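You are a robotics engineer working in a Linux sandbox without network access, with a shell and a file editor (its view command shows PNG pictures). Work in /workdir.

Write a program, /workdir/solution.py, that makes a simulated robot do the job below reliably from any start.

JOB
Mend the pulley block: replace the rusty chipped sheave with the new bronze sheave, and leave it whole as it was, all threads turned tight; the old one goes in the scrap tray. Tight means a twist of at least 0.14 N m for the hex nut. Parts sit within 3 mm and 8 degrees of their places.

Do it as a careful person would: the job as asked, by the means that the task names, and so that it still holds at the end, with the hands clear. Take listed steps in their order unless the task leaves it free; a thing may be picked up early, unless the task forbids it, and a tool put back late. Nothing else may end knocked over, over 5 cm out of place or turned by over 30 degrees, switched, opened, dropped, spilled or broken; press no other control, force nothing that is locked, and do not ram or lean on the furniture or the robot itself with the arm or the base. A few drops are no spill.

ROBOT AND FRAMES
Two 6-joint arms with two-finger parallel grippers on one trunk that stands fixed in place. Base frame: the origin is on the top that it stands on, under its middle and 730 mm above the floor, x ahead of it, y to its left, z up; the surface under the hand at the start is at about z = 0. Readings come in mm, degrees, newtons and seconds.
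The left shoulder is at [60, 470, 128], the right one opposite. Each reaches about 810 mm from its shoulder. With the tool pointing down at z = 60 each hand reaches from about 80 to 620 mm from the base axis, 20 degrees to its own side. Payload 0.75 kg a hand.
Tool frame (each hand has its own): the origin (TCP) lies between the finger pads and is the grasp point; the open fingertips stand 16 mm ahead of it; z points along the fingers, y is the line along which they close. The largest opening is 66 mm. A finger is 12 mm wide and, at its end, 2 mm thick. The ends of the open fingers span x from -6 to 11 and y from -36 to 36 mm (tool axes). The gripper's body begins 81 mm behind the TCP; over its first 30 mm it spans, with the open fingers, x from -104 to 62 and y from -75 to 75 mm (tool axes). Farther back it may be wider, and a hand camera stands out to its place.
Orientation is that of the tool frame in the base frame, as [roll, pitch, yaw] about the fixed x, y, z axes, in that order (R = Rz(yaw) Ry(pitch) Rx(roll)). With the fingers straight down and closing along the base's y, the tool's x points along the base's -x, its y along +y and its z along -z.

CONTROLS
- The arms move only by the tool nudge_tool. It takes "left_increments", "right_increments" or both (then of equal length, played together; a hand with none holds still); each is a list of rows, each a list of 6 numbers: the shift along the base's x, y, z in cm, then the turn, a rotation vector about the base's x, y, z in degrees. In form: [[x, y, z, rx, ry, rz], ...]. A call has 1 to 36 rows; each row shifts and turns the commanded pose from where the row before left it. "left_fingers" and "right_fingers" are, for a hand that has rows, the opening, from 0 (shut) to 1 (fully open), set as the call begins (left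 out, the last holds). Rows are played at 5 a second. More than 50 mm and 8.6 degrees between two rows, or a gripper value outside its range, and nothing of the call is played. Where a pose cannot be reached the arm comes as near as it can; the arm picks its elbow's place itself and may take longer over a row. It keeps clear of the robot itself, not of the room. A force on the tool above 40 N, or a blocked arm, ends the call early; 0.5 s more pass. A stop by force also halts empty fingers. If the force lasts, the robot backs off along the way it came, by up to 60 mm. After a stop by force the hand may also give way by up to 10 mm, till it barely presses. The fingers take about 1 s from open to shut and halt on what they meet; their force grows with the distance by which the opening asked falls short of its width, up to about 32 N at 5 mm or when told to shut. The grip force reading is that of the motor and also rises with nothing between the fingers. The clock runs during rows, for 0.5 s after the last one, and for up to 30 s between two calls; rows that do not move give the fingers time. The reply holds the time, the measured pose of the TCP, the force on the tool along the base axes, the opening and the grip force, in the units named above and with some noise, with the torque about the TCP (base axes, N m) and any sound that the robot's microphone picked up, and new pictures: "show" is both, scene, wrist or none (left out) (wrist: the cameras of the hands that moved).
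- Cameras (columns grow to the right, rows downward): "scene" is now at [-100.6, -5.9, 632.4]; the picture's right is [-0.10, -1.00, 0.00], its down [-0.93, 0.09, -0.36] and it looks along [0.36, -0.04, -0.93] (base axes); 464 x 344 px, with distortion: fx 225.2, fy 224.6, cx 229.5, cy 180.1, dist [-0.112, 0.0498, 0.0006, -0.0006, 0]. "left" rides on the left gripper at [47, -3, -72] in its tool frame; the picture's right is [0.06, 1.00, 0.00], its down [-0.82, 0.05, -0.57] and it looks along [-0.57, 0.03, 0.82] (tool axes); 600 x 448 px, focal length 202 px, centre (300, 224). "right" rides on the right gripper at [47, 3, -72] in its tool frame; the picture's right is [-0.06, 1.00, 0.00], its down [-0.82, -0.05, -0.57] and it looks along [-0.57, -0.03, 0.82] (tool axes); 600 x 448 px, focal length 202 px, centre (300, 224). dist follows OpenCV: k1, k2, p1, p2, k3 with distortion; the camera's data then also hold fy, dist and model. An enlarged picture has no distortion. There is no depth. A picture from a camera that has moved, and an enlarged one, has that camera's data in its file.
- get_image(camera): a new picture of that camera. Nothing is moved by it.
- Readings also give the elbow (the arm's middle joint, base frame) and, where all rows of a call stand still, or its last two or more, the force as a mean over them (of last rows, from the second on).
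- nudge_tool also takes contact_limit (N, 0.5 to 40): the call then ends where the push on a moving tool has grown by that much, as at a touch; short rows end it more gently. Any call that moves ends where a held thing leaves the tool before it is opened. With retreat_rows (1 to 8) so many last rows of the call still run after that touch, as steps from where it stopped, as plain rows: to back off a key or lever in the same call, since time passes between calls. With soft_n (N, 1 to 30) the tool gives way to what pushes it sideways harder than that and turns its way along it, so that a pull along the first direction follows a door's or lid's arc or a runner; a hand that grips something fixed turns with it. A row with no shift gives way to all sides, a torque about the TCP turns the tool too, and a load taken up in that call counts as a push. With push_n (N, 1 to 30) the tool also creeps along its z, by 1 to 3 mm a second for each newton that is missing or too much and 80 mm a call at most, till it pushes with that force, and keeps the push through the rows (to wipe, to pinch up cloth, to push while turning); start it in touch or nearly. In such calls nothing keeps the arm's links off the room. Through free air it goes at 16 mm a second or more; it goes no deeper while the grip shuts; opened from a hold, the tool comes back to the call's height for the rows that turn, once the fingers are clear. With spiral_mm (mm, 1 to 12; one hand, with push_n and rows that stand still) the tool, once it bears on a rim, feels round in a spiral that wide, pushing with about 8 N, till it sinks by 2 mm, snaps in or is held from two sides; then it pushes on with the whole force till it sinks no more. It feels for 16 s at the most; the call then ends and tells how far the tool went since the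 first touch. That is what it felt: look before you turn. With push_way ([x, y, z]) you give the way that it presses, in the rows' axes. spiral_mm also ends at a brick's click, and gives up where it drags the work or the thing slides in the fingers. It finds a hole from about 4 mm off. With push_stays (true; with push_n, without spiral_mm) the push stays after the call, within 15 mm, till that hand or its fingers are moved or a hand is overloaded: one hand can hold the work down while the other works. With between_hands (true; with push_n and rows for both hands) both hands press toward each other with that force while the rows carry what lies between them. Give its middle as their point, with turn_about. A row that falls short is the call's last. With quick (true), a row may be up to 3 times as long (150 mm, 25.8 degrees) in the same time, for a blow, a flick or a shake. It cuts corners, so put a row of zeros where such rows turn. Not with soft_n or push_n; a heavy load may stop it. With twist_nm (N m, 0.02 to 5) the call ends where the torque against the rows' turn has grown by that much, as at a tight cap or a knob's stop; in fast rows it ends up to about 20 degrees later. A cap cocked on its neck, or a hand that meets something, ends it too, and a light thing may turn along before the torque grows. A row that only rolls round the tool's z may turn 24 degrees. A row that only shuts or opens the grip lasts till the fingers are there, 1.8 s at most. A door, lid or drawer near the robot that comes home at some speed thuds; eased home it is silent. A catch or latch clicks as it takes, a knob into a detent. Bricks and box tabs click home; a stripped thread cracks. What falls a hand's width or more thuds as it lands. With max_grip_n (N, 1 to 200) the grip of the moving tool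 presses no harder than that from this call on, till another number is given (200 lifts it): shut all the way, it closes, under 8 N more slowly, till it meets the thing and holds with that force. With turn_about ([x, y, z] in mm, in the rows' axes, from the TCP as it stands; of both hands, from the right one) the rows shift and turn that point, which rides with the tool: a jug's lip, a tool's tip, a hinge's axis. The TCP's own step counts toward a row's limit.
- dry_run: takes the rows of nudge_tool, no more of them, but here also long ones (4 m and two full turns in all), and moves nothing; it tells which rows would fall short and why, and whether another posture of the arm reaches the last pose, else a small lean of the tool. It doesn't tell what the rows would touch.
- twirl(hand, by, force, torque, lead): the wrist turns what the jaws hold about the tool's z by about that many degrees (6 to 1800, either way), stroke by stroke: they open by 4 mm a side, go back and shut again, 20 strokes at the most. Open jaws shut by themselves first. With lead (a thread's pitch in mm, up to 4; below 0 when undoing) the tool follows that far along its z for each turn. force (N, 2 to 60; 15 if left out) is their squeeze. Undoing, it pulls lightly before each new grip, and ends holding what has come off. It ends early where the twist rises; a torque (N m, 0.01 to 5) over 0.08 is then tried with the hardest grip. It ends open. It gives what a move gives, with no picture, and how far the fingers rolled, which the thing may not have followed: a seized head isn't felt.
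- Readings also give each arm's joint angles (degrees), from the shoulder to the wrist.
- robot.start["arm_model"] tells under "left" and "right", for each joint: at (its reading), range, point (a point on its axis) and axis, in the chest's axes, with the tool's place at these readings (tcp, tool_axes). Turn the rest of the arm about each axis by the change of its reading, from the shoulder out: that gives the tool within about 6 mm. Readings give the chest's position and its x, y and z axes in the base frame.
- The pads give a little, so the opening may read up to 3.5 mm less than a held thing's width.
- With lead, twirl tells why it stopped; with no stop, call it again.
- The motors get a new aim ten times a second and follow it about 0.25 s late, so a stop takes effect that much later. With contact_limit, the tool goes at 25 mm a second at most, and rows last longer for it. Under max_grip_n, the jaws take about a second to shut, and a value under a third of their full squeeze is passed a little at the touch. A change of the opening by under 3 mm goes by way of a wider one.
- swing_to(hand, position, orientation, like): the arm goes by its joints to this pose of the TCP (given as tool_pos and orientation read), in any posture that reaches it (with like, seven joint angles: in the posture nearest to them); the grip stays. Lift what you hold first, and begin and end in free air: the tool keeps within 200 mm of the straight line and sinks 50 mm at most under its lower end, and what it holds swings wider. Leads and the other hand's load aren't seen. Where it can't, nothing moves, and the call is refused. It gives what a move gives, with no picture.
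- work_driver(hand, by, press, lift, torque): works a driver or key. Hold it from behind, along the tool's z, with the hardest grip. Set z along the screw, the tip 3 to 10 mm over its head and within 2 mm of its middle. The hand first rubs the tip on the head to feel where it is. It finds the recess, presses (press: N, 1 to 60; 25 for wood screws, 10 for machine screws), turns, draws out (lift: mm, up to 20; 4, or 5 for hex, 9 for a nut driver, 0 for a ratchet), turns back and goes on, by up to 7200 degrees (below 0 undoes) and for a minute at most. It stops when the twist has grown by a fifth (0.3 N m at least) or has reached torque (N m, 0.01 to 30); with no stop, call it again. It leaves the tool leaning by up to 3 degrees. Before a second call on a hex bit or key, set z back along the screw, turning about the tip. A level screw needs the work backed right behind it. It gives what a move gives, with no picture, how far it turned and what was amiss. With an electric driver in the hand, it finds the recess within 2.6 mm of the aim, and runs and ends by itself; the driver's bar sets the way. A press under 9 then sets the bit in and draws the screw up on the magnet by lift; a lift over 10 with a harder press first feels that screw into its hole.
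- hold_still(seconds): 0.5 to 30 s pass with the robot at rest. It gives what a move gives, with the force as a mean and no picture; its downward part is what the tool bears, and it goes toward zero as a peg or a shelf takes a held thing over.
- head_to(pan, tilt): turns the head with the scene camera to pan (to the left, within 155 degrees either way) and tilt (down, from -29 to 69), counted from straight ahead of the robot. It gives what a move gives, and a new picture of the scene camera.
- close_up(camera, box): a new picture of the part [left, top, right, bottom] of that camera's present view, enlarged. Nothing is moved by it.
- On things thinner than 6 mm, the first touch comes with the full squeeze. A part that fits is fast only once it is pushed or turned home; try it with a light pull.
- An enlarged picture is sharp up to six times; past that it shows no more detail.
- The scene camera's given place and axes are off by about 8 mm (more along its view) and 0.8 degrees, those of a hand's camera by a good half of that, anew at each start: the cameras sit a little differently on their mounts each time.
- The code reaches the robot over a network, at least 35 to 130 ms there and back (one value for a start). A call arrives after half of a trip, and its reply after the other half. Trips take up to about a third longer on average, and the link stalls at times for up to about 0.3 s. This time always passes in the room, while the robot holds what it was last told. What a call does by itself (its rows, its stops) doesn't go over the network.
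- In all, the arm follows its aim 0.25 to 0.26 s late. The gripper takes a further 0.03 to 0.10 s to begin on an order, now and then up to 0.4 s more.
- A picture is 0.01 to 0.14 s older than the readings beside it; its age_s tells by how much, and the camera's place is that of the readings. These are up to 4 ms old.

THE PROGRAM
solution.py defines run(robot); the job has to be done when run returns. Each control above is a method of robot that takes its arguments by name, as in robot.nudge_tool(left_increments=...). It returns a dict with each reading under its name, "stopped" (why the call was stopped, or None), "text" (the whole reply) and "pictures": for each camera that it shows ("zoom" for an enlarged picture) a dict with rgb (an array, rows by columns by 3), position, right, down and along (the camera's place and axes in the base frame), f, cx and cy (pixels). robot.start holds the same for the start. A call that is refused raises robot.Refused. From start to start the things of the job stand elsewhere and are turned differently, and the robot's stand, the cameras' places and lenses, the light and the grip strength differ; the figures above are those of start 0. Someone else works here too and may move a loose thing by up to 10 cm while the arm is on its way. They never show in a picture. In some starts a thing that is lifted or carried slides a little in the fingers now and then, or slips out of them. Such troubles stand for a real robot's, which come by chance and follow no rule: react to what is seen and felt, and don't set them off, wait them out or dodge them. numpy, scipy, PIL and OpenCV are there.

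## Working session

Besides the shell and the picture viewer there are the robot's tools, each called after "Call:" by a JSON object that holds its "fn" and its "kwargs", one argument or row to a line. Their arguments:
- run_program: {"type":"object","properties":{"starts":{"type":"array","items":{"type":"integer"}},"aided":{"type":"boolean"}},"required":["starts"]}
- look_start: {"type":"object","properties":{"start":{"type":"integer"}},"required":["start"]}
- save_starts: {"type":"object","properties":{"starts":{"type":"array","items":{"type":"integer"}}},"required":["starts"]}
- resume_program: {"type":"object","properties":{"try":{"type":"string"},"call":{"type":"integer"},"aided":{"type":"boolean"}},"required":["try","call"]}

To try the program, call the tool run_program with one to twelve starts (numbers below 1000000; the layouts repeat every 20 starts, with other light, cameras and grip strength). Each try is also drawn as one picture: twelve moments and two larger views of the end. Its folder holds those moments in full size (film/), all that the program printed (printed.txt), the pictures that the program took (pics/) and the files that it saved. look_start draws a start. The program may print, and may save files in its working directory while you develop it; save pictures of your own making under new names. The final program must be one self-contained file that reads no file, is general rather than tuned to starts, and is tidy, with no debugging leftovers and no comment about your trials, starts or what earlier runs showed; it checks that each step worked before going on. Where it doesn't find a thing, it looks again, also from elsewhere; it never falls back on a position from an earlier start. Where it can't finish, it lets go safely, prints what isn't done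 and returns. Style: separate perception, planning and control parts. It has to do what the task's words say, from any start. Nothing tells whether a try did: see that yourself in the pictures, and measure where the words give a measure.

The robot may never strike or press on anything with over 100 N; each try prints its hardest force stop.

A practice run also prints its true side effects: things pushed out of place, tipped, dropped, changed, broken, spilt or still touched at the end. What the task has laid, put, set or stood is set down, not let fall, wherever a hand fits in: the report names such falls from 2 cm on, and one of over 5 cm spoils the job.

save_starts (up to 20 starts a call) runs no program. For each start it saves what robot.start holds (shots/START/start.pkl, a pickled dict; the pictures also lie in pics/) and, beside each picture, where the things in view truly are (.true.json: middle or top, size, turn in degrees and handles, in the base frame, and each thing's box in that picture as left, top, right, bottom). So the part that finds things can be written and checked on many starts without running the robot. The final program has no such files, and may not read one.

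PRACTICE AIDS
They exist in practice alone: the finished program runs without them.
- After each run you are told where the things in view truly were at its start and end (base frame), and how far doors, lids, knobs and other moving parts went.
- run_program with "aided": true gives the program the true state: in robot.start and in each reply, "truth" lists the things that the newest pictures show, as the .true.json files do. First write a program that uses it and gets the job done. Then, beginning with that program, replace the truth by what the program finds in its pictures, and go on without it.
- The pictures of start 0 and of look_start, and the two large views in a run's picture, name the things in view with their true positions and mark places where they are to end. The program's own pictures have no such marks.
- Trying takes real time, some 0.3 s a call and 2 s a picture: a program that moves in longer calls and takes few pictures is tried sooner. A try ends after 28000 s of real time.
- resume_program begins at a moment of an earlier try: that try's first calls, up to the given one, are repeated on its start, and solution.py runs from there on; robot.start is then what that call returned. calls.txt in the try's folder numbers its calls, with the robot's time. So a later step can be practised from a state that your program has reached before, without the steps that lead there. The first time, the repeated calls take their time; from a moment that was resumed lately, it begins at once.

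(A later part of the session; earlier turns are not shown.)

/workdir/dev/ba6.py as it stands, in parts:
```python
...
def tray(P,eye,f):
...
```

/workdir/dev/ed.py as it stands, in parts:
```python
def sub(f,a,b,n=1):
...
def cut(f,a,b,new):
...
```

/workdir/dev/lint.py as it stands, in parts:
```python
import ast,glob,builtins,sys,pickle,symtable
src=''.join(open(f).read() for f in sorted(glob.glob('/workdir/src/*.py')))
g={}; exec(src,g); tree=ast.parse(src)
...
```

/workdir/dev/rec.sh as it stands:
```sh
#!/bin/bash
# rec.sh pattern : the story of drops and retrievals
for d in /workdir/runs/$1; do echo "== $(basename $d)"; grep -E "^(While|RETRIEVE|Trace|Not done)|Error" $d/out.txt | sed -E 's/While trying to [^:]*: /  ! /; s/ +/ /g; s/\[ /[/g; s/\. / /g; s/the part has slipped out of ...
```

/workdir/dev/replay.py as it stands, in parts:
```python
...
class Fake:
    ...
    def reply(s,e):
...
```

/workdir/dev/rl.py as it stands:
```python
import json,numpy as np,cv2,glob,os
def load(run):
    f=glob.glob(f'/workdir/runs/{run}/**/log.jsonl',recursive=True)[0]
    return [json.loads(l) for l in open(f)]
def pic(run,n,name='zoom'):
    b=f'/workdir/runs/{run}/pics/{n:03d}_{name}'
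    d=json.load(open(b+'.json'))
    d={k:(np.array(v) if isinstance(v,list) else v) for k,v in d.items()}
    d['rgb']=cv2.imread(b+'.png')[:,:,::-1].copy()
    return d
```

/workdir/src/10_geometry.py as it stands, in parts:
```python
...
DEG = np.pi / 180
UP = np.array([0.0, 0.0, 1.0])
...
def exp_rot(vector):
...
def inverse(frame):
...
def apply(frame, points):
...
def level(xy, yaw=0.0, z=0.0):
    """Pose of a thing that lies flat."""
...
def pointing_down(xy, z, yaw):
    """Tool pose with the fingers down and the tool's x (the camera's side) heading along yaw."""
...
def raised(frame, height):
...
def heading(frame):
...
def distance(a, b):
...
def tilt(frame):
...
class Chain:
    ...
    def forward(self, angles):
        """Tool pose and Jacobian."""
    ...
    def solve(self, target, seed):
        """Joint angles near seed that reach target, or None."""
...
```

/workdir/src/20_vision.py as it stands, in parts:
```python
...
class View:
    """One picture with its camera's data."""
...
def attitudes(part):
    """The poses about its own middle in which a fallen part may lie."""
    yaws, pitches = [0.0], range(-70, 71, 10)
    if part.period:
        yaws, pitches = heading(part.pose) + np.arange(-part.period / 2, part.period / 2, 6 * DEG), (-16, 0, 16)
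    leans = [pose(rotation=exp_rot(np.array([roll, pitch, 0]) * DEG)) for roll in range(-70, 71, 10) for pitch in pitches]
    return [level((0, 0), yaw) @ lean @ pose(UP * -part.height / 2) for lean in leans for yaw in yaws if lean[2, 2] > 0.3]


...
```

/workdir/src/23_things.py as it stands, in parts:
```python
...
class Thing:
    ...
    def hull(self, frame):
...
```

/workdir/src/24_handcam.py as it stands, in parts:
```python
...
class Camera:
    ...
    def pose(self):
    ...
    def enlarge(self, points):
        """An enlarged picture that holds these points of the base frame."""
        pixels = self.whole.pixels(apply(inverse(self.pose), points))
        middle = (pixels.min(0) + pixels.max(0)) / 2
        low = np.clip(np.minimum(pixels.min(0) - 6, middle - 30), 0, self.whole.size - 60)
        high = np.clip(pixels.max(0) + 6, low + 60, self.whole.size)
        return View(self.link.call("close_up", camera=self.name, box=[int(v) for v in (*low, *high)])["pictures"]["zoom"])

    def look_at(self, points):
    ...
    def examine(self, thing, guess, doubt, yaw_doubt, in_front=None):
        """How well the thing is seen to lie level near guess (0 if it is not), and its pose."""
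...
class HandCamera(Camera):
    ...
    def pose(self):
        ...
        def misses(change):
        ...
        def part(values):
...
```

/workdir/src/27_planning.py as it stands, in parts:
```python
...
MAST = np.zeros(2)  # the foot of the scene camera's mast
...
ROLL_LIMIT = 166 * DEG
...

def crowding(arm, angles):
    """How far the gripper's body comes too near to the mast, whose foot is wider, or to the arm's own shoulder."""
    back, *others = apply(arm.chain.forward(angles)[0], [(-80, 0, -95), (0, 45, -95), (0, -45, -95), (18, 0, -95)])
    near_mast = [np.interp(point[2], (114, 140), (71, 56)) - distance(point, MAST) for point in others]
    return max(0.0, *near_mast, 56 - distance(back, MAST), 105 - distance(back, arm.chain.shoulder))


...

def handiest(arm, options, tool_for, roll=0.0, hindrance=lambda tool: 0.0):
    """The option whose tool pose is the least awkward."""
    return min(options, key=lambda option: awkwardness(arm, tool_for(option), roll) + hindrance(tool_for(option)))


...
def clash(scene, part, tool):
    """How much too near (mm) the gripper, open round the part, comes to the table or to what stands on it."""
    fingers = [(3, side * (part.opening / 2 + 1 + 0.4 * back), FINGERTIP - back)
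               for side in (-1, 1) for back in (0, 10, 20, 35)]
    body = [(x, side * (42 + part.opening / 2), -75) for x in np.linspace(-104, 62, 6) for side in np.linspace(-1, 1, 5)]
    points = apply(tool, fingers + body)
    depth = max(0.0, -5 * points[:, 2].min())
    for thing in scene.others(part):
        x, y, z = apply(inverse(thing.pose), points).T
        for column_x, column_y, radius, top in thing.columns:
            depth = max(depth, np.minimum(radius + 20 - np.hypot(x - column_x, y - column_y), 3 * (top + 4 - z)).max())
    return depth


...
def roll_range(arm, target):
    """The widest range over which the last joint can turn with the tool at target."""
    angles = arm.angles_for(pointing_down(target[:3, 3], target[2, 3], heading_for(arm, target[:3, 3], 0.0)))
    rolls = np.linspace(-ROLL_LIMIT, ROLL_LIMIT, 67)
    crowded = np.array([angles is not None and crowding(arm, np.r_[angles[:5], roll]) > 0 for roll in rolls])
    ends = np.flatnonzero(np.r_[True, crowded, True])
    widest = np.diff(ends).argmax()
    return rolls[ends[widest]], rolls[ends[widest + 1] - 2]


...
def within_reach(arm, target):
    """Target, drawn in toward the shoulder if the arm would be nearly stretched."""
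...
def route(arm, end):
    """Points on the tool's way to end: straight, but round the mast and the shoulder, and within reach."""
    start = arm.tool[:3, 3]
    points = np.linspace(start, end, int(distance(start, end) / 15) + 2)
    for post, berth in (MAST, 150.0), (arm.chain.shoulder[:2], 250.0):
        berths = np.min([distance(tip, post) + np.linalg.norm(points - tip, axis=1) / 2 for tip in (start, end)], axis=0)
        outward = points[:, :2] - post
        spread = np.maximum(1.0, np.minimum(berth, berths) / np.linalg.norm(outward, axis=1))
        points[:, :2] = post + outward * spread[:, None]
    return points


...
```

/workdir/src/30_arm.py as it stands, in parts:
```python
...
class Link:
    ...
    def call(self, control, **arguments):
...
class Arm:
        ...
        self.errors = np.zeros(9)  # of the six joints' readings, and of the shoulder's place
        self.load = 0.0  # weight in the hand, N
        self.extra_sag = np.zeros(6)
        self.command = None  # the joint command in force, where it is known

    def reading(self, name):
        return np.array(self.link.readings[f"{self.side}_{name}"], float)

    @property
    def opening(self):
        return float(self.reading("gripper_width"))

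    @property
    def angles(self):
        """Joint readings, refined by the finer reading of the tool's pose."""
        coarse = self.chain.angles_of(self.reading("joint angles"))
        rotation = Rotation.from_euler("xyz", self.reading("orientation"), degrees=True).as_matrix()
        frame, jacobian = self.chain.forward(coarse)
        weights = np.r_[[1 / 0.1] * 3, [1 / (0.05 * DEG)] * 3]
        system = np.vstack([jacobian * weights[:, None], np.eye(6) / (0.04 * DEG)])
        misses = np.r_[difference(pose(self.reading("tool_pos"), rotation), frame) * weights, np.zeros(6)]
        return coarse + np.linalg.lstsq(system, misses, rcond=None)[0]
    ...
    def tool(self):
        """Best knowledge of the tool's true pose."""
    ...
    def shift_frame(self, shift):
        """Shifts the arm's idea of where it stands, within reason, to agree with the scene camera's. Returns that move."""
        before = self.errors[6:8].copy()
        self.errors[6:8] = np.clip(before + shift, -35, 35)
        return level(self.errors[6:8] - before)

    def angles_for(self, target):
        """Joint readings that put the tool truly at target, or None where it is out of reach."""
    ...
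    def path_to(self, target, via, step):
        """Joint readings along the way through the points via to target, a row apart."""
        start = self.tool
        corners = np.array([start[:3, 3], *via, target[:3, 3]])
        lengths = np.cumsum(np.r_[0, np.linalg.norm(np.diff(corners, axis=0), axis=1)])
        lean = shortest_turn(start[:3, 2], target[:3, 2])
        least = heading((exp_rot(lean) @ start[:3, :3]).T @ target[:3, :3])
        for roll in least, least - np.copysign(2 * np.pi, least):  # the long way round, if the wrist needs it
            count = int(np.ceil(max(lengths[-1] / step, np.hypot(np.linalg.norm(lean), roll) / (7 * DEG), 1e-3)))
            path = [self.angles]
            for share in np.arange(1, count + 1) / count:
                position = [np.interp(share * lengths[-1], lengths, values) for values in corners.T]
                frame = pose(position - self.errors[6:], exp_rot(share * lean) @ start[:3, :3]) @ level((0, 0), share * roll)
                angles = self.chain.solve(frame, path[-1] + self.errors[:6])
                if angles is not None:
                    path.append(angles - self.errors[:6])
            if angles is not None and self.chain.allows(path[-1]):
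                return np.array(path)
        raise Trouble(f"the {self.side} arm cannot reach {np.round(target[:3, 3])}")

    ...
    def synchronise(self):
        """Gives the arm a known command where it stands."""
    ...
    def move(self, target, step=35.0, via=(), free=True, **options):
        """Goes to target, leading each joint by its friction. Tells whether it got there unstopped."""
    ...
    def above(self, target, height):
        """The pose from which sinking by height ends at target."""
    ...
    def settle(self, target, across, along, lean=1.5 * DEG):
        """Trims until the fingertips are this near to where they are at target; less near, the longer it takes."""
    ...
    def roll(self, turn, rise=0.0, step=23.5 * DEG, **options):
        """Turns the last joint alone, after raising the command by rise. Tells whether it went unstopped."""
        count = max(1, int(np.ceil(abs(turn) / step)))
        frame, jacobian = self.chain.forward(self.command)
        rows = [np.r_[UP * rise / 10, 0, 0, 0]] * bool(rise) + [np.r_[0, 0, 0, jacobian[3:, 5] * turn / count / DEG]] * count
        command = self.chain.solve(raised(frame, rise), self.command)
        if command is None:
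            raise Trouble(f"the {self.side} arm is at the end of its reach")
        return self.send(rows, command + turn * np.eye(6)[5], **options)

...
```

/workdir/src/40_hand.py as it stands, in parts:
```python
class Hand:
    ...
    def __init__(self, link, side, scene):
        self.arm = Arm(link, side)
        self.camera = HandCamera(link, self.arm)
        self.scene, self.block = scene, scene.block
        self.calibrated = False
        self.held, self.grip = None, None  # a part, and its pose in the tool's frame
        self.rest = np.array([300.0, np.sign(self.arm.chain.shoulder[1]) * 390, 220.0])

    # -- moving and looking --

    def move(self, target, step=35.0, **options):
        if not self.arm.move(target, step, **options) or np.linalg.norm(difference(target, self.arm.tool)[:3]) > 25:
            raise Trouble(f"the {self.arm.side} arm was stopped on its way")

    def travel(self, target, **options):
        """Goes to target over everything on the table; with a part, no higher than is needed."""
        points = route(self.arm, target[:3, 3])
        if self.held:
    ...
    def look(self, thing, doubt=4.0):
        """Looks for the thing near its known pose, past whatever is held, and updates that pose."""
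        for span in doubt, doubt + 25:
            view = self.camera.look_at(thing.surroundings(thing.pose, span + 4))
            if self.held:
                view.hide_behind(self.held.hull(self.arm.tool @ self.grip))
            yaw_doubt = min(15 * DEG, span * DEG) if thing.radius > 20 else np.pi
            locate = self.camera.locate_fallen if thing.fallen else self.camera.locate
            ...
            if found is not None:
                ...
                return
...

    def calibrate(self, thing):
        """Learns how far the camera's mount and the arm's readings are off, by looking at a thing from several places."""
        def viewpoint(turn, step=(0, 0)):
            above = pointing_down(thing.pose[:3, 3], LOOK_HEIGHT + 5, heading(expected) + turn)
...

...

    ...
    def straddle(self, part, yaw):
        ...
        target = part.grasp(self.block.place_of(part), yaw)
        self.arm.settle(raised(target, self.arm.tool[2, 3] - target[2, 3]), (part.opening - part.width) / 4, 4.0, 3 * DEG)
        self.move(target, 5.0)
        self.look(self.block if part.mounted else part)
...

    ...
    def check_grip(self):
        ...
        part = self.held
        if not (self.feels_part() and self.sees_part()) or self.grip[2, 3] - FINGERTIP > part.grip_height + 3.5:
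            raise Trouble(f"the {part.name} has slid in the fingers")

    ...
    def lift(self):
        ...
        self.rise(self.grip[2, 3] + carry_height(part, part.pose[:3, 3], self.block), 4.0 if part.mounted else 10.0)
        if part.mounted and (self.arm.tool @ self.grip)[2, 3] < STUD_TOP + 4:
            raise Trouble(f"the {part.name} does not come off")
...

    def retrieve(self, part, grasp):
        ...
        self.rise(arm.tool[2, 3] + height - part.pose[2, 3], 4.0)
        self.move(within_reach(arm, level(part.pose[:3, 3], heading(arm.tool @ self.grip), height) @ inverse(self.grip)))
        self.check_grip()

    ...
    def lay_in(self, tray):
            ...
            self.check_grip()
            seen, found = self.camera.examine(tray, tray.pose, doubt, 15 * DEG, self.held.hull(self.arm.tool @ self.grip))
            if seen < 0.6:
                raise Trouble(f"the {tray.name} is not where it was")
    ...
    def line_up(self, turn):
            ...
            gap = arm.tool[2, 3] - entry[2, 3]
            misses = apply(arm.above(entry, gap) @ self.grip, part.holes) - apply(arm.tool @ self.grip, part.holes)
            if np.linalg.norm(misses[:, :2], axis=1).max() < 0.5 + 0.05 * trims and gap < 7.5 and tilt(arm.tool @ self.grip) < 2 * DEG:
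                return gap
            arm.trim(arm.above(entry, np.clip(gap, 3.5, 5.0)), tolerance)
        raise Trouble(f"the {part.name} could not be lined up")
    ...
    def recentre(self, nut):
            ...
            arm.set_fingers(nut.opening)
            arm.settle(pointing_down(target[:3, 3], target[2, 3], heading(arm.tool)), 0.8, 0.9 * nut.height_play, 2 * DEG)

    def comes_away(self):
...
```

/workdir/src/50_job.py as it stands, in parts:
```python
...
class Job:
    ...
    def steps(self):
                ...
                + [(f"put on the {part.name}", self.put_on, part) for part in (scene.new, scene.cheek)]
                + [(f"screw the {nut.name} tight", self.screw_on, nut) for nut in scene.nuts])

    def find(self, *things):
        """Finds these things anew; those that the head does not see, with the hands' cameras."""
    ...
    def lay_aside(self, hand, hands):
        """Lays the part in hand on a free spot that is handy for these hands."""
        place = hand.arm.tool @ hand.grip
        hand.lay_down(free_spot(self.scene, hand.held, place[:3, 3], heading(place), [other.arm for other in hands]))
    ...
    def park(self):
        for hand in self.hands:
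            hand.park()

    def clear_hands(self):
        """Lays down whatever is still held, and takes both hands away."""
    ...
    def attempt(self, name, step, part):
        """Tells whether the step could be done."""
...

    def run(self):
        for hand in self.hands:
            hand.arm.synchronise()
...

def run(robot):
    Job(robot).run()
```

```bash
cd /workdir; rm -rf /tmp/src22; cp -r src /tmp/src22; PYTHONPATH=$PYTHONPATH:dev python3 - <<'E'
from ed import *
sub('src/20_vision.py','''    leans = [pose(rotation=exp_rot(np.array([roll, pitch, 0]) * DEG)) for roll in range(-70, 71, 10) for pitch in pitches]
    return [level((0, 0), yaw) @ lean @ pose(UP * -part.height / 2) for lean in leans for yaw in yaws if lean[2, 2] > 0.3]
''','''    leans = exp_rot(np.array([(roll, pitch, 0) for roll in range(-70, 71, 10) for pitch in pitches]) * DEG)
    return [level((0, 0), yaw) @ pose(rotation=lean) @ pose(UP * -part.height / 2)
            for lean in leans if lean[2, 2] > 0.3 for yaw in yaws]
''')
sub('src/24_handcam.py','''        return View(self.link.call("close_up", camera=self.name, box=[int(v) for v in (*low, *high)])["pictures"]["zoom"])
''','''        reply = self.link.call("close_up", camera=self.name, box=[int(edge) for edge in (*low, *high)])
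        return View(reply["pictures"]["zoom"])
''')
sub('src/27_planning.py','''    body = [(x, side * (42 + part.opening / 2), -75) for x in np.linspace(-104, 62, 6) for side in np.linspace(-1, 1, 5)]
''','''    body = [(x, side * (42 + part.opening / 2), -75)
            for x in np.linspace(-104, 62, 6) for side in np.linspace(-1, 1, 5)]
''')
sub('src/27_planning.py','''        berths = np.min([distance(tip, post) + np.linalg.norm(points - tip, axis=1) / 2 for tip in (start, end)], axis=0)
        outward = points[:, :2] - post
        spread = np.maximum(1.0, np.minimum(berth, berths) / np.linalg.norm(outward, axis=1))
''','''        near_ends = [distance(tip, post) + np.linalg.norm(points - tip, axis=1) / 2 for tip in (start, end)]
        outward = points[:, :2] - post
        spread = np.maximum(1.0, np.minimum(berth, np.minimum(*near_ends)) / np.linalg.norm(outward, axis=1))
''')
sub('src/30_arm.py','''        """Shifts the arm's idea of where it stands, within reason, to agree with the scene camera's. Returns that move."""
''','''        """Shifts the arm's idea of where it stands toward the scene camera's, within reason. Returns that move."""
''')
sub('src/30_arm.py','''                frame = pose(position - self.errors[6:], exp_rot(share * lean) @ start[:3, :3]) @ level((0, 0), share * roll)
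                angles = self.chain.solve(frame, path[-1] + self.errors[:6])
''','''                rotation = exp_rot(share * lean) @ start[:3, :3] @ exp_rot(share * roll * UP)
                angles = self.chain.solve(pose(position - self.errors[6:], rotation), path[-1] + self.errors[:6])
''')
sub('src/30_arm.py','''        rows = [np.r_[UP * rise / 10, 0, 0, 0]] * bool(rise) + [np.r_[0, 0, 0, jacobian[3:, 5] * turn / count / DEG]] * count
''','''        rows = [np.r_[UP * rise / 10, 0, 0, 0]] * bool(rise)
        rows += [np.r_[0, 0, 0, jacobian[3:, 5] * turn / count / DEG]] * count
''')
sub('src/40_hand.py','''        """Learns how far the camera's mount and the arm's readings are off, by looking at a thing from several places."""
''','''        """Learns how far the camera's mount and the arm's readings are off, from several views of a thing."""
''')
sub('src/40_hand.py','''        self.arm.settle(raised(target, self.arm.tool[2, 3] - target[2, 3]), (part.opening - part.width) / 4, 4.0, 3 * DEG)
''','''        overhead = raised(target, self.arm.tool[2, 3] - target[2, 3])
        self.arm.settle(overhead, (part.opening - part.width) / 4, 4.0, 3 * DEG)
''')
sub('src/40_hand.py','''        self.move(within_reach(arm, level(part.pose[:3, 3], heading(arm.tool @ self.grip), height) @ inverse(self.grip)))
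''','''        flat = level(part.pose[:3, 3], heading(arm.tool @ self.grip), height)
        self.move(within_reach(arm, flat @ inverse(self.grip)))
''')
sub('src/40_hand.py','''            seen, found = self.camera.examine(tray, tray.pose, doubt, 15 * DEG, self.held.hull(self.arm.tool @ self.grip))
''','''            seen, found = self.camera.examine(tray, tray.pose, doubt, 15 * DEG, self.held.hull(self.held_pose))
''')
sub('src/40_hand.py','''            misses = apply(arm.above(entry, gap) @ self.grip, part.holes) - apply(arm.tool @ self.grip, part.holes)
            if np.linalg.norm(misses[:, :2], axis=1).max() < 0.5 + 0.05 * trims and gap < 7.5 and tilt(arm.tool @ self.grip) < 2 * DEG:
                return gap
''','''            miss = max(map(distance, apply(arm.above(entry, gap) @ self.grip, part.holes),
                           apply(self.held_pose, part.holes)))
            if miss < 0.5 + 0.05 * trims and gap < 7.5 and tilt(self.held_pose) < 2 * DEG:
                return gap
''')
s=open('src/40_hand.py').read()
for a in '(self.arm.tool @ self.grip)[','self.arm.tool @ self.grip','arm.tool @ self.grip':
    s=s.replace(a,'self.held_pose[' if a.endswith('[') else 'self.held_pose')
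s=s.replace('''    # -- moving and looking --
''','''    @property
    def held_pose(self):
        return self.arm.tool @ self.grip

    # -- moving and looking --
''')
s=s.replace('part.grip_height + 3.5','part.grip_height + 4.0')
open('src/40_hand.py','w').write(s)
sub('src/50_job.py','''                + [(f"screw the {nut.name} tight", self.screw_on, nut) for nut in scene.nuts])
''','''                + [(f"screw the {nut.name} tight", self.screw_on, nut) for nut in scene.nuts]
                + [("look over the finished work", self.scrap, scene.old)])
''')
cut('src/50_job.py','''    def run(self):
''','''def run(robot)''','''    def give_up(self, steps):
        """Lets go safely, and tells what is left to do."""
        for _ in range(3):
            try:
                self.clear_hands()
                break
            except Trouble as trouble:
                print(f"While letting go: {trouble}.")
        print("Not done: " + "; ".join(name for name, _, _ in steps) + ".")

    def run(self):
        steps = self.steps()
        while steps and self.attempt(*steps[0]):
            steps.pop(0)
        if steps:
            self.give_up(steps)
        else:
            print("The pulley block is mended.")


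''')
sub('src/50_job.py','''        for hand in self.hands:
            if hand.held and (hand.held.mounted''','''        for hand in self.hands:
            if hand.arm.command is None:
                hand.arm.synchronise()
            if hand.held and (hand.held.mounted''')
import glob
fs=sorted(glob.glob('src/*.py'))
for i,f in enumerate(fs):
    s=open(f).read().strip('\n')+'\n'
    open(f,'w').write(('\n\n' if i>1 else '')+s)
E
grep -n "held_pose" src/*.py | wc -l;  awk 'length>120{print FILENAME": "FNR": "length}' src/*.py; ./mk.sh; python3 dev/lint.py
```

```text
11
src/40_hand.py: 380: 122
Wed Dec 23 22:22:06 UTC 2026
unused local attitudes yaws
unused local attitudes pitches
unused local roll_range angles
unknown attrs ['Refused', 'jac']
never used []
long lines 1
constructed ['take off the first nut', 'take off the second nut', 'take off the upper cheek', 'put the rusty sheave in the scrap tray', 'put on the bronze sheave', 'put on the upper cheek', 'screw the first nut tight', 'screw the second nut tight', 'look over the finished work']
```

```bash
cd /workdir; PYTHONPATH=$PYTHONPATH:dev python3 - <<'E'
from ed import *
sub('src/40_hand.py','''            arm.settle(pointing_down(target[:3, 3], target[2, 3], heading(arm.tool)), 0.8, 0.9 * nut.height_play, 2 * DEG)
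''','''            target = pointing_down(target[:3, 3], target[2, 3], heading(arm.tool))
            arm.settle(target, 0.8, 0.9 * nut.height_play, 2 * DEG)
''')
sub('src/50_job.py','place = hand.arm.tool @ hand.grip','place = hand.held_pose')
E
./mk.sh; python3 dev/lint.py | tail -3; df -h /workdir | tail -1
```

```text
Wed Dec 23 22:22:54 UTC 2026
never used []
long lines 0
constructed ['take off the first nut', 'take off the second nut', 'take off the upper cheek', 'put the rusty sheave in the scrap tray', 'put on the bronze sheave', 'put on the upper cheek', 'screw the first nut tight', 'screw the second nut tight', 'look over the finished work']
/dev/vda        252G  8.1G   74G  10% /
```

Call:
{"fn": "run_program", "kwargs": {
  "starts": [39,41,42,44,48,50,51,52],
  "aided": true
}}

```text
start 39: the program ran to its end; ended at 727 s after 482 calls; force stops 0; side effects: none; picture: runs/025_start39/film.png
truly, at the start (base frame, mm): hook block middle [308.0, -54.0, 26.0], turned -51.0 degrees; new bronze sheave middle [95.0, 61.0, 10.0], turned -60.0 degrees; upper cheek middle [277.0, -18.0, 35.0], turned -51.0 degrees; hex nut middle [248.0, 18.0, 44.0], turned -51.0 degrees; hex nut middle [306.0, -54.0, 44.0], turned -51.0 degrees; rusty chipped sheave middle [277.0, -18.0, 17.0], turned -51.0 degrees; scrap top [281.0, -298.0, 4.0], turned -106.0 degrees; spanner middle [301.0, 91.0, 4.0], turned -1.0 degrees; pulley block leaflet middle [579.0, -14.0, 133.0], turned -79.0 degrees; scrap tray middle [281.0, -298.0, 13.0], turned -106.0 degrees
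truly, at the end (base frame, mm): hook block middle [306.0, -51.0, 26.0], turned -52.0 degrees; new bronze sheave middle [276.0, -16.0, 17.0], turned -19.0 degrees; upper cheek middle [276.0, -15.0, 35.0], turned -52.0 degrees; hex nut middle [248.0, 21.0, 44.0], turned -129.0 degrees; hex nut middle [304.0, -52.0, 44.0], turned 112.0 degrees; rusty chipped sheave middle [279.0, -298.0, 14.0], turned -61.0 degrees; scrap top [281.0, -298.0, 4.0], turned -106.0 degrees; scrap tray middle [281.0, -298.0, 13.0], turned -106.0 degrees; spanner middle [301.0, 91.0, 4.0], turned -1.0 degrees; hank of rope middle [670.0, 380.0, 44.0], turned -78.0 degrees
While trying to put on the bronze sheave: the left arm was stopped on its way.
The pulley block is mended.

start 41: the program ran to its end; ended at 841 s after 548 calls; force stops 0; side effects: none; picture: runs/025_start41/film.png
truly, at the start (base frame, mm): hook block middle [324.0, -54.0, 26.0], turned -117.0 degrees; new bronze sheave middle [199.0, 251.0, 10.0], turned 140.0 degrees; upper cheek middle [344.0, -12.0, 35.0], turned -117.0 degrees; hex nut middle [365.0, 29.0, 44.0], turned -117.0 degrees; hex nut middle [323.0, -53.0, 44.0], turned -117.0 degrees; rusty chipped sheave middle [344.0, -12.0, 17.0], turned -117.0 degrees; scrap top [115.0, -251.0, 4.0], turned -52.0 degrees; spanner middle [301.0, 147.0, 4.0], turned 0.0 degrees; pulley block leaflet middle [610.0, -56.0, 133.0], turned -98.0 degrees; scrap tray middle [115.0, -251.0, 13.0], turned -52.0 degrees
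truly, at the end (base frame, mm): hook block middle [316.0, -54.0, 26.0], turned -121.0 degrees; new bronze sheave middle [339.0, -13.0, 17.0], turned 93.0 degrees; upper cheek middle [339.0, -13.0, 34.0], turned -121.0 degrees; hex nut middle [363.0, 26.0, 44.0], turned -171.0 degrees; hex nut middle [315.0, -53.0, 44.0], turned 158.0 degrees; rusty chipped sheave middle [115.0, -250.0, 14.0], turned -98.0 degrees; scrap top [115.0, -251.0, 4.0], turned -52.0 degrees; scrap tray middle [115.0, -251.0, 13.0], turned -52.0 degrees; spanner middle [301.0, 147.0, 4.0], turned 0.0 degrees; hank of rope middle [670.0, 380.0, 44.0], turned -78.0 degrees
While trying to put on the bronze sheave: the bronze sheave is not where it was.
The pulley block is mended.

start 42: the program ran to its end; ended at 839 s after 546 calls; force stops 0; side effects: none; picture: runs/025_start42/film.png
truly, at the start (base frame, mm): hook block middle [328.0, -68.0, 26.0], turned -128.0 degrees; new bronze sheave middle [105.0, 302.0, 10.0], turned -116.0 degrees; upper cheek middle [355.0, -30.0, 35.0], turned -128.0 degrees; hex nut middle [383.0, 7.0, 44.0], turned -128.0 degrees; hex nut middle [326.0, -66.0, 44.0], turned -128.0 degrees; rusty chipped sheave middle [355.0, -30.0, 17.0], turned -128.0 degrees; scrap top [211.0, -271.0, 4.0], turned -104.0 degrees; spanner middle [261.0, 132.0, 4.0], turned 35.0 degrees; scrap tray middle [211.0, -271.0, 13.0], turned -104.0 degrees; pulley block leaflet middle [611.0, -107.0, 133.0], turned -108.0 degrees
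truly, at the end (base frame, mm): hook block middle [325.0, -67.0, 26.0], turned -130.0 degrees; upper cheek middle [353.0, -30.0, 34.0], turned -130.0 degrees; hex nut middle [382.0, 5.0, 44.0], turned 117.0 degrees; hex nut middle [324.0, -66.0, 44.0], turned 147.0 degrees; rusty chipped sheave middle [217.0, -270.0, 14.0], turned -148.0 degrees; scrap top [211.0, -271.0, 4.0], turned -104.0 degrees; scrap tray middle [211.0, -271.0, 13.0], turned -104.0 degrees; spanner middle [261.0, 132.0, 4.0], turned 35.0 degrees; hank of rope middle [670.0, 380.0, 44.0], turned -78.0 degrees; pulley block leaflet middle [611.0, -107.0, 133.0], turned -108.0 degrees
The pulley block is mended.

start 44: the program ran to its end; ended at 881 s after 571 calls; force stops 0; side effects: none; picture: runs/025_start44/film.png
truly, at the start (base frame, mm): hook block middle [223.0, -68.0, 26.0], turned -54.0 degrees; new bronze sheave middle [196.0, 257.0, 10.0], turned -131.0 degrees; upper cheek middle [195.0, -31.0, 35.0], turned -54.0 degrees; scrap top [194.0, -282.0, 4.0], turned -74.0 degrees; pulley block leaflet middle [489.0, 10.0, 133.0], turned -92.0 degrees; spanner middle [262.0, 127.0, 4.0], turned 7.0 degrees; scrap tray middle [194.0, -282.0, 13.0], turned -74.0 degrees
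truly, at the end (base frame, mm): hook block middle [218.0, -73.0, 26.0], turned -59.0 degrees; new bronze sheave middle [191.0, -35.0, 17.0], turned -136.0 degrees; upper cheek middle [192.0, -35.0, 34.0], turned -59.0 degrees; hex nut middle [168.0, 5.0, 44.0], turned 7.0 degrees; hex nut middle [216.0, -74.0, 44.0], turned -75.0 degrees; rusty chipped sheave middle [191.0, -283.0, 14.0], turned -30.0 degrees; scrap top [194.0, -282.0, 4.0], turned -74.0 degrees; scrap tray middle [194.0, -282.0, 13.0], turned -74.0 degrees; spanner middle [262.0, 127.0, 4.0], turned 7.0 degrees; hank of rope middle [670.0, 380.0, 44.0], turned -78.0 degrees
r cheek: the part has slipped out of the left hand.
While trying to screw the second nut tight: the second nut is not where it was.
The pulley block is mended.

start 48: the program ran to its end; ended at 849 s after 577 calls; force stops 0; side effects: none; picture: runs/025_start48/film.png
truly, at the start (base frame, mm): hook block middle [406.0, -119.0, 26.0], turned -99.0 degrees; new bronze sheave middle [301.0, 128.0, 10.0], turned -165.0 degrees; upper cheek middle [411.0, -72.0, 35.0], turned -99.0 degrees; hex nut middle [404.0, -118.0, 44.0], turned -99.0 degrees; rusty chipped sheave middle [411.0, -72.0, 17.0], turned -99.0 degrees; scrap top [184.0, -128.0, 4.0], turned -84.0 degrees; spanner middle [221.0, 39.0, 4.0], turned -5.0 degrees; scrap tray middle [184.0, -128.0, 13.0], turned -84.0 degrees; pulley block leaflet middle [631.0, -243.0, 133.0], turned -76.0 degrees
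truly, at the end (base frame, mm): hook block middle [405.0, -120.0, 26.0], turned -100.0 degrees; new bronze sheave middle [411.0, -74.0, 17.0], turned -175.0 degrees; upper cheek middle [411.0, -74.0, 35.0], turned -100.0 degrees; hex nut middle [403.0, -119.0, 44.0], turned -177.0 degrees; rusty chipped sheave middle [182.0, -129.0, 14.0], turned -39.0 degrees; scrap top [184.0, -128.0, 4.0], turned -84.0 degrees; scrap tray middle [184.0, -128.0, 13.0], turned -84.0 degrees; pulley block leaflet middle [631.0, -243.0, 133.0], turned -76.0 degrees; spanner middle [221.0, 39.0, 4.0], turned -5.0 degrees
While trying to take off the upper cheek: the part has slipped out of the right hand.
The pulley block is mended.

start 50: the program ran to its end; ended at 735 s after 488 calls; force stops 0; side effects: none; picture: runs/025_start50/film.png
truly, at the start (base frame, mm): hook block middle [207.0, 92.0, 26.0], turned -92.0 degrees; new bronze sheave middle [316.0, 58.0, 10.0], turned -137.0 degrees; upper cheek middle [207.0, 138.0, 35.0], turned -92.0 degrees; scrap top [156.0, -143.0, 4.0], turned -78.0 degrees; scrap tray middle [156.0, -143.0, 13.0], turned -78.0 degrees; spanner middle [356.0, 254.0, 4.0], turned -23.0 degrees; pulley block leaflet middle [616.0, 107.0, 133.0], turned -94.0 degrees; hank of rope middle [670.0, 530.0, 44.0], turned -78.0 degrees
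truly, at the end (base frame, mm): hook block middle [206.0, 90.0, 26.0], turned -93.0 degrees; new bronze sheave middle [206.0, 136.0, 17.0], turned -171.0 degrees; upper cheek middle [207.0, 136.0, 34.0], turned -92.0 degrees; rusty chipped sheave middle [155.0, -145.0, 14.0], turned -123.0 degrees; scrap top [156.0, -143.0, 4.0], turned -78.0 degrees; spanner middle [356.0, 254.0, 4.0], turned -23.0 degrees; scrap tray middle [156.0, -143.0, 13.0], turned -78.0 degrees; hank of rope middle [670.0, 530.0, 44.0], turned -78.0 degrees; pulley block leaflet middle [616.0, 107.0, 133.0], turned -94.0 degrees
The pulley block is mended.

start 51: the program ran to its end; ended at 830 s after 532 calls; force stops 0; side effects: none; picture: runs/025_start51/film.png
truly, at the start (base frame, mm): hook block middle [311.0, -17.0, 26.0], turned -40.0 degrees; new bronze sheave middle [110.0, 207.0, 10.0], turned 139.0 degrees; upper cheek middle [274.0, 11.0, 35.0], turned -40.0 degrees; hex nut middle [239.0, 41.0, 44.0], turned -40.0 degrees; hex nut middle [309.0, -18.0, 44.0], turned -40.0 degrees; rusty chipped sheave middle [274.0, 11.0, 17.0], turned -40.0 degrees; scrap top [240.0, -238.0, 4.0], turned -117.0 degrees; spanner middle [330.0, 195.0, 4.0], turned 29.0 degrees; scrap tray middle [240.0, -238.0, 13.0], turned -117.0 degrees; pulley block leaflet middle [645.0, -65.0, 133.0], turned -98.0 degrees
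truly, at the end (base frame, mm): hook block middle [309.0, -14.0, 26.0], turned -47.0 degrees; upper cheek middle [276.0, 17.0, 35.0], turned -46.0 degrees; hex nut middle [244.0, 52.0, 44.0], turned -64.0 degrees; hex nut middle [307.0, -15.0, 44.0], turned 114.0 degrees; rusty chipped sheave middle [239.0, -240.0, 14.0], turned -72.0 degrees; scrap top [240.0, -238.0, 4.0], turned -117.0 degrees; scrap tray middle [240.0, -238.0, 13.0], turned -117.0 degrees; spanner middle [330.0, 195.0, 4.0], turned 29.0 degrees; hank of rope middle [670.0, 430.0, 44.0], turned -78.0 degrees
r cheek: the part has slipped out of the left hand.
While trying to screw the second nut tight: the second nut is not where it was.
The pulley block is mended.

start 52: the program ran to its end; ended at 743 s after 490 calls; force stops 0; side effects: none; picture: runs/025_start52/film.png
truly, at the start (base frame, mm): hook block middle [183.0, -25.0, 26.0], turned -59.0 degrees; new bronze sheave middle [283.0, 248.0, 10.0], turned 114.0 degrees; upper cheek middle [157.0, 14.0, 35.0], turned -59.0 degrees; scrap top [228.0, -217.0, 4.0], turned -88.0 degrees; pulley block leaflet middle [535.0, -148.0, 133.0], turned -110.0 degrees; scrap tray middle [228.0, -217.0, 13.0], turned -88.0 degrees; spanner middle [235.0, 160.0, 4.0], turned -1.0 degrees
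truly, at the end (base frame, mm): hook block middle [182.0, -26.0, 26.0], turned -63.0 degrees; new bronze sheave middle [160.0, 15.0, 17.0], turned 83.0 degrees; upper cheek middle [159.0, 14.0, 34.0], turned -63.0 degrees; rusty chipped sheave middle [226.0, -218.0, 14.0], turned -43.0 degrees; scrap top [228.0, -217.0, 4.0], turned -88.0 degrees; scrap tray middle [228.0, -217.0, 13.0], turned -88.0 degrees; spanner middle [235.0, 160.0, 4.0], turned -1.0 degrees; pulley block leaflet middle [535.0, -148.0, 133.0], turned -110.0 degrees; hank of rope middle [670.0, 430.0, 44.0], turned -78.0 degrees
The pulley block is mended.
```

```bash
cd /workdir; dev/rec.sh '025*'; cat dev/why.sh; dev/why.sh 025_start39 14 6
```

```text
== 025_start39

 ! the left arm was stopped on its way.
== 025_start41

 ! the bronze sheave is not where it was.
== 025_start42

== 025_start44
 (slip)
[258] left upper cheek at [277 -44 4.] tilt 7 pitch 0 tool 7 clash 1 spare 64 awk 0.0 cal True (slip)
[276] left upper cheek at [276 -44 4.] tilt 7 pitch 0 tool 7 clash 1 spare 61 awk 0.0 cal True OK
 ! the second nut is not where it was.
== 025_start48
 (slip)
[173] right upper cheek at [298 -281 0.] tilt 0 pitch 0 tool 0 clash 0 spare 279 awk 0.7 cal True OK
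== 025_start50

== 025_start51
 (slip)
[253] left upper cheek at [333 50 2.] tilt 1 pitch 0 tool 1 clash 0 spare 98 awk 0.2 cal True OK
 ! the second nut is not where it was.
== 025_start52

#!/bin/bash
# why.sh run_start [before] [after]
echo "=== $1"; grep -v ^goal /workdir/runs/$1/out.txt | grep -B${2:-14} -A${3:-5} -E "^While|^Trace" | sed -E 's/ +/ /g; s/\[ /[/g; s/ \]/]/g; s/(\.[0-9]{2})[0-9]+/\1/g; s/_outline//' | cut -c1-170
=== 025_start39
 [210] fit tray n=158 share=0.70
 [210] survey [('pulley block', (270.0, -23.0, -52)), ('rusty sheave', (272.0, -307.0, -63)), ('scrap tray', (272.0, -307.0, 74))] missing []
STEP put on the bronze sheave 326.1
 [212] fit open_block n=218 share=0.94
 [213] fit sheave n=121 share=0.96
 [213] survey [('pulley block', (270.0, -23.0, -52)), ('bronze sheave', (85.0, 59.0, 1))] missing []
 [215] l move to [84.9 58.7 88.] err [1.6 -1.3 0.1] [-0.1 0.1 0.3] F [0.3 0.5 -1.2] w 65.9 
 [216] fit sheave n=126 share=1.00
 [216] look bronze sheave at [85.2 54.] 1.1 moved [0.3 -4.7] -0.0 tool z 88.5 tilt 0.3
 [217] l move to [84.9 56.2 43.] err [-0.3 -1.3 -1.4] [0.1 0. -0.] F [-0.2 -0.9 -1.2] w 65.9 
 [218] fit sheave n=126 share=1.00
 [218] look bronze sheave at [83.5 59.2] 1.1 moved [-1.4 0.4] -0.0 tool z 41.2 tilt 0.2
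 [219] nudge_tool t=338.1: left hand out of reach, approached as far as the arm can: row 5 (row 5: the arm would meet the robot's body; short by 4.0 mm and 0.0 degrees)
 [220] l move to [83.5 56.7 18.8] err [0.4 -0.9 8.4] [0.1 -0.2 0.2] F [0.6 -1.3 -2.3] w 65.9 STOP
While trying to put on the bronze sheave: the left arm was stopped on its way.
 [223] l move to [83.9 55.7 80.] err [-0.4 -0.3 -0.7] [0.1 0.1 -0.4] F [0.1 -0.3 -1.2] w 65.9 
 [224] l move to [300. 390. 220.] err [0.9 0.2 0.1] [0.2 0.2 0.] F [0.9 0.6 -0.9] w 65.9 
STEP put on the bronze sheave 346.1
 [226] fit open_block n=217 share=0.94
 [227] fit sheave n=121 share=0.96
 [227] survey [('pulley block', (270.0, -23.0, -52)), ('bronze sheave', (85.0, 59.0, 2))] missing []
```

```bash
cd /workdir; cat dev/exM.py; head -c 2500 runs/024_start17/out.txt; python3 dev/calls.py 025_start39 214 236 left | cut -c1-220
```

```text
def run(robot):
    import re
    j=Job(robot); arm=j.hands[1].arm
    for h in j.hands: h.arm.synchronise()
    j.park()
    def dry(frames):
        fr=[arm.chain.forward(arm.command)[0]]+frames
        rows=[(difference(b,a)/np.r_[[10.]*3,[DEG]*3]).tolist() for a,b in zip(fr,fr[1:])]
        return robot.dry_run(right_increments=rows)
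    first=True
    for z in 19,45,62:
      for az in -70,-25,30:
        for r in 70,85,100,115,130:
            xy=r*direction(az*DEG); s=''
            for rel in range(0,360,30):
                t=pointing_down(xy,z,(az+180+rel)*DEG)   # rel 0: camera side toward the mast
                if arm.angles_for(t) is None: s+='?'; continue
                q=arm.angles_for(t); mid=arm.chain.forward(np.r_[arm.command[:5],(q[5]+arm.command[5])/2])[0]; m2=arm.chain.forward(np.r_[arm.command[:5],q[5]])[0]
                rep=dry([mid,m2,pose((60,0,120))@t,raised(t,80),t]); bad='body' in rep['text']
                if first or (bad and r==85 and z==19 and az==-25 and rel==90): print({k:v for k,v in rep.items() if k!='truth'}); first=False
                s+='X' if bad else '.'
            print('MAP',z,az,r,s)
   [0] fit <lambda> n=145 share=0.99
   [0] fit <lambda> n=145 share=0.99
   [3] l move to [300. 390. 220.] err [-0.9  1.1  0.8] [-0.  -0.2 -0.2] F [ 4.1 -1.1  2.2] w 66.0 
   [4] r move to [ 300. -390.  220.] err [0.5 0.8 1.7] [ 0.1 -0.1  0.1] F [ 0.4  0.3 -0.4] w 66.0 
{'stopped': None, 'text': "right hand would fall short: row 5 (row 5: the arm would meet the robot's body; short by 50.0 mm and 0.0 degrees; no clear posture reaches the last pose from here; it does with the tool turned by [6.0, 14.0, 0.0] degrees about the base axes)", 'right hand would fall short': "row 5 (row 5: the arm would meet the robot's body; short by 50.0 mm and 0.0 degrees; no clear posture reaches the last pose from here; it does with the tool turned by [6.0, 14.0, 0.0] degrees about the base axes)", 'pictures': {}}
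MAP 19 -70 70 XXXXXXXXXXXX
MAP 19 -70 85 ..XXX.XXXXX.
MAP 19 -70 100 ..XXX.XXXXX.
MAP 19 -70 115 ......X.....
MAP 19 -70 130 ............
MAP 19 -25 70 XXXXXXXXXX?X
{'stopped': None, 'text': "right hand would fall short: row 5 (row 5: the arm would meet the robot's body; short by 46.0 mm and 0.0 degrees; no clear posture reaches the last pose from here)", 'right hand would fall short': "row 5 (row 5: the arm would meet the robot's body; short by 46.0 mm and 0.0 degrees; no clear posture reaches the last pose from here)", 'pictures': {}}
MAP 19 -25 85 X.XXX.X.XX..
MAP 19 -25 100 ..XXX.X.XXX.
MAP 19 -25 115 ......X.....
MAP 19 -25 130 ............
MAP 19 30 70 XXXXXXXX?XXX
MAP 19 30 85 X.XXXXX.?XX.
MAP 19 30 100 ..XXX.X.?XX.
MAP 19 30 115 ......X.?...
MAP 19 30 130 ........?...
MAP 45 -70 70 XXXXXXXXXXXX
MAP 45 -70 85 ..XXX.XXXXX.
MAP 45 -70 100 ......XX....
MAP 45 -70 115 ......X.....
MAP 45 -70 130 ............
MAP 45 -25 70 XXXXXXXXXX?X
MAP 45 -25 85 ..XXX.X.XX..
MAP 45 -25 100 ......X.....
MAP 45 -25 115 ............
MAP 45 -25 130 ............
MAP 45 30 70 XXXXXXXX?XXX
MAP 45 30 85 ..XXXXX.?XX.
MAP 45 30 100 ......X.?...
MAP 45 30 115 ......X.?...
MAP 45 30 130 ........?...
MAP 62 -70 70 XXXXX.XXXXX.
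MAP 62 -70 85 ..XXX.XXXXX.
MAP 62 -70 100 ......XX....
MAP 62 -70 115 ......X.....
MAP 62 -70 130 ............
MAP 62 -25 70 ..XXX.XXXX?.
MAP 62 -25 85 ..XXX.X.XX..
MAP 62 -25 100 ......X.....
MAP 62 -25 115 ............
MAP 62 -25 130 ............
MAP 62 30 70 ..XXXXX.?XX.
MAP 62 30 85 ..XX.XX.?XX.
MAP 62 30 100 ......X.?...
MAP 62 30 115 ........?...
MAP 62 30 130 ........?...
cpu 4.3
214 nudge [   0.     0.     0.     5.7   -5.6 -145.9] {} 330.8 [310.2, 390.3, 221.7] j6 -4.2 w 30.1 0.1 F [-4.1, 0.7, -3.0] M [0.06, -0.09, 0.02]
215 nudge [-22.3 -33.5 -12.8  -0.6   0.1 -68.5] {'left_fingers': 1.0} 334.2 [90.3, 57.7, 88.8] j6 -5.3 w 65.9 0.1 F [0.3, 0.5, -1.2] M [-0.12, -0.04, 0.04]
217 nudge [-0.  -0.7 -4.5  0.2 -0.   0.1] {'left_fingers': 1.0} 336.4 [88.7, 51.1, 41.9] j6 -5.3 w 65.9 0.0 F [-0.2, -0.9, -1.2] M [-0.09, -0.05, -0.05]
219 nudge [-0.1  0.  -2.3 -0.  -0.2 -0. ] {} 338.1 [88.7, 52.0, 28.1] j6 -4.8 w 65.9 0.0 F [0.2, -1.6, 3.4] M [0.22, 0.07, 0.02]
220 swing  {} 338.9 [88.6, 51.9, 27.9] j6 -4.8 w 65.9 0.1 F [0.6, -1.3, -2.3] M [0.03, -0.02, 0.0]
221 nudge [-0.  -0.  -0.  -0.1  0.  -0. ] {} 339.7 [88.6, 51.9, 27.9] j6 -4.8 w 65.9 0.1 F [0.4, -2.7, -1.3] M [0.01, -0.02, 0.0]
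222 nudge [0. 0. 0. 0. 0. 0.] {'left_fingers': 1.0} 340.5 [88.6, 51.9, 28.0] j6 -4.8 w 65.9 0.0 F [0.0, -1.0, -0.1] M [0.02, -0.05, -0.03]
223 nudge [-0.   0.1  5.3 -0.   0.1 -0.2] {} 342.7 [87.8, 51.7, 80.0] j6 -5.3 w 65.9 0.1 F [0.1, -0.3, -1.2] M [-0.08, -0.04, 0.02]
224 nudge [22.3 33.7 13.5  0.6  0.5 66.1] {} 346.1 [312.2, 386.0, 220.4] j6 -6.4 w 65.9 0.0 F [0.9, 0.6, -0.9] M [-0.02, 0.04, 0.02]
225 head_  {'pan': 0, 'tilt': 62} 347.2 [312.2, 386.0, 220.5] j6 -6.4 w 65.9 0.1 F [0.6, 0.1, -0.2] M [-0.02, 0.0, -0.01]
228 nudge  {'right_fingers': 1.0} 351.7 [312.2, 385.8, 220.7] j6 -6.4 w 65.9 0.0 F [2.0, -1.6, 2.1] M [0.09, 0.05, -0.02]
230 nudge  {'right_fingers': 1.0} 353.9 [312.1, 385.9, 220.7] j6 -6.4 w 65.9 0.0 F [1.4, -1.9, 1.1] M [0.06, 0.09, 0.0]
232 nudge  {} 356.2 [312.1, 386.0, 220.7] j6 -6.4 w 65.9 0.0 F [2.1, -0.8, 0.6] M [0.03, 0.1, -0.03]
234 nudge  {'right_fingers': 0.0} 358.1 [312.1, 386.0, 220.7] j6 -6.4 w 65.9 0.0 F [1.6, -0.9, 1.5] M [0.06, 0.05, 0.01]
235 nudge  {} 360.3 [312.0, 386.0, 220.7] j6 -6.4 w 65.9 0.0 F [0.6, -1.1, 0.0] M [0.02, 0.02, -0.03]
```

```bash
cd /workdir; PYTHONPATH=$PYTHONPATH:dev python3 - <<'E'
from ed import *
cut('src/27_planning.py','def crowding(','def handiest(','''def clearance(arm, angles):
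    """How much nearer the gripper's body may come to the mast, whose foot is wider, or to the arm's own shoulder."""
    back, *others = apply(arm.chain.forward(angles)[0], [(-80, 0, -95), (0, 45, -95), (0, -45, -95), (18, 0, -95)])
    to_mast = [distance(point, MAST) - np.interp(point[2], (114, 140), (71, 56)) for point in others]
    return min(*to_mast, distance(back, MAST) - 56, distance(back, arm.chain.shoulder) - 105)


def awkwardness(arm, tool, roll=0.0):
    """How little room the gripper has at this pose, and how far its last joint is from roll."""
    angles = arm.angles_for(tool)
    if angles is None:
        return np.inf
    room = clearance(arm, angles)
    crowding = max(0.0, -room) + max(0.0, 15 - room) / 4
    return abs(angles[5] - roll) + crowding + 10 * (abs(angles[5]) > ROLL_LIMIT - 10 * DEG)


''')
sub('src/27_planning.py','crowding(arm, np.r_[angles[:5], roll]) > 0','clearance(arm, np.r_[angles[:5], roll]) < 0')
E
grep -n crowding src/*.py dev/dbg.py; ./mk.sh; python3 dev/lint.py | tail -3;  dev/why.sh 025_start44 12 2 | sed -n 14,34p
```

```text
src/27_planning.py:35:    crowding = max(0.0, -room) + max(0.0, 15 - room) / 4
src/27_planning.py:36:    return abs(angles[5] - roll) + crowding + 10 * (abs(angles[5]) > ROLL_LIMIT - 10 * DEG)
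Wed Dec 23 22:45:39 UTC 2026
never used []
long lines 0
constructed ['take off the first nut', 'take off the second nut', 'take off the upper cheek', 'put the rusty sheave in the scrap tray', 'put on the bronze sheave', 'put on the upper cheek', 'screw the first nut tight', 'screw the second nut tight', 'look over the finished work']
While trying to put on the upper cheek: the part has slipped out of the right hand.
 [255] let_go upper cheek [279.91 -27.71 59.35] False
 [256] r move to [300. -390. 220.] err [0.7 1.1 0.3] [0.2 -0.4 0.] F [0.2 0.9 0.8] w 30.1 
--
 [262] l move to [284.3 -42.7 70.4] err [-0. 1.1 -0.6] [0. -0.3 0.2] F [1.8 -5.2 0.3] w 40.0 
 [263] l move to [280.8 -45.1 39.1] err [-0.3 -0.3 0.9] [0. -0.1 -0.1] F [-2. 4.8 -1.7] w 40.0 
 [264] fit cheek n=297 share=0.91
 [264] fit cheek n=297 share=0.91
 [264] look upper cheek at [274.3 -45.3] -57.1 moved [-0.8 0.1] -0.1 tool z 40.0 tilt 7.7 dz 0.2 dlean [0. 0.1]
 [265] l move to [278.6 -46. 27.] err [-0.5 -0.9 0.9] [0. 0. 0.] F [-2.5 4.3 -1.] w 40.0 
 [266] fit cheek n=277 share=0.89
 [266] fit cheek n=277 share=0.89
 [266] look upper cheek at [274.4 -45.7] -57.1 moved [0.1 -0.4] 0.0 tool z 27.8 tilt 7.8 dz -0.0 dlean [0. -0.]
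 [267] l trim err [0.6 -0.5 1.1] [-0.1 -0.2 -0.1] dq [-0.02 0.01 0.1 -0.21 -0.32 0.11] sag [0.1 -0.1 0.3 0.1 -0.1 -0.1]
 [268] l trim err [-0.3 -0.4 0.8] [0.5 -1.3 0.] dq [0.53 -0.03 0.02 -1.31 0.02 -1.01] sag [0.1 -0.1 0.3 0.1 -0.1 -0.1]
 [270] nudge_tool t=423.6: stopped in row 19 (left hand): the held thing left the tool
While trying to put on the upper cheek: the part has slipped out of the left hand.
 [273] let_go upper cheek [275.88 -46.56 70.69] False
 [274] l move to [300. 390. 220.] err [1. -0.2 0.1] [0.1 -0.2 -0.1] F [4.6 -1.9 4.] w 30.1 
--
 [438] r move to [237.1 -83.9 80.] err [-0.6 -0.8 -0.6] [-0.2 0. -0.] F [0.5 2.3 0.7] w 30.1 
```

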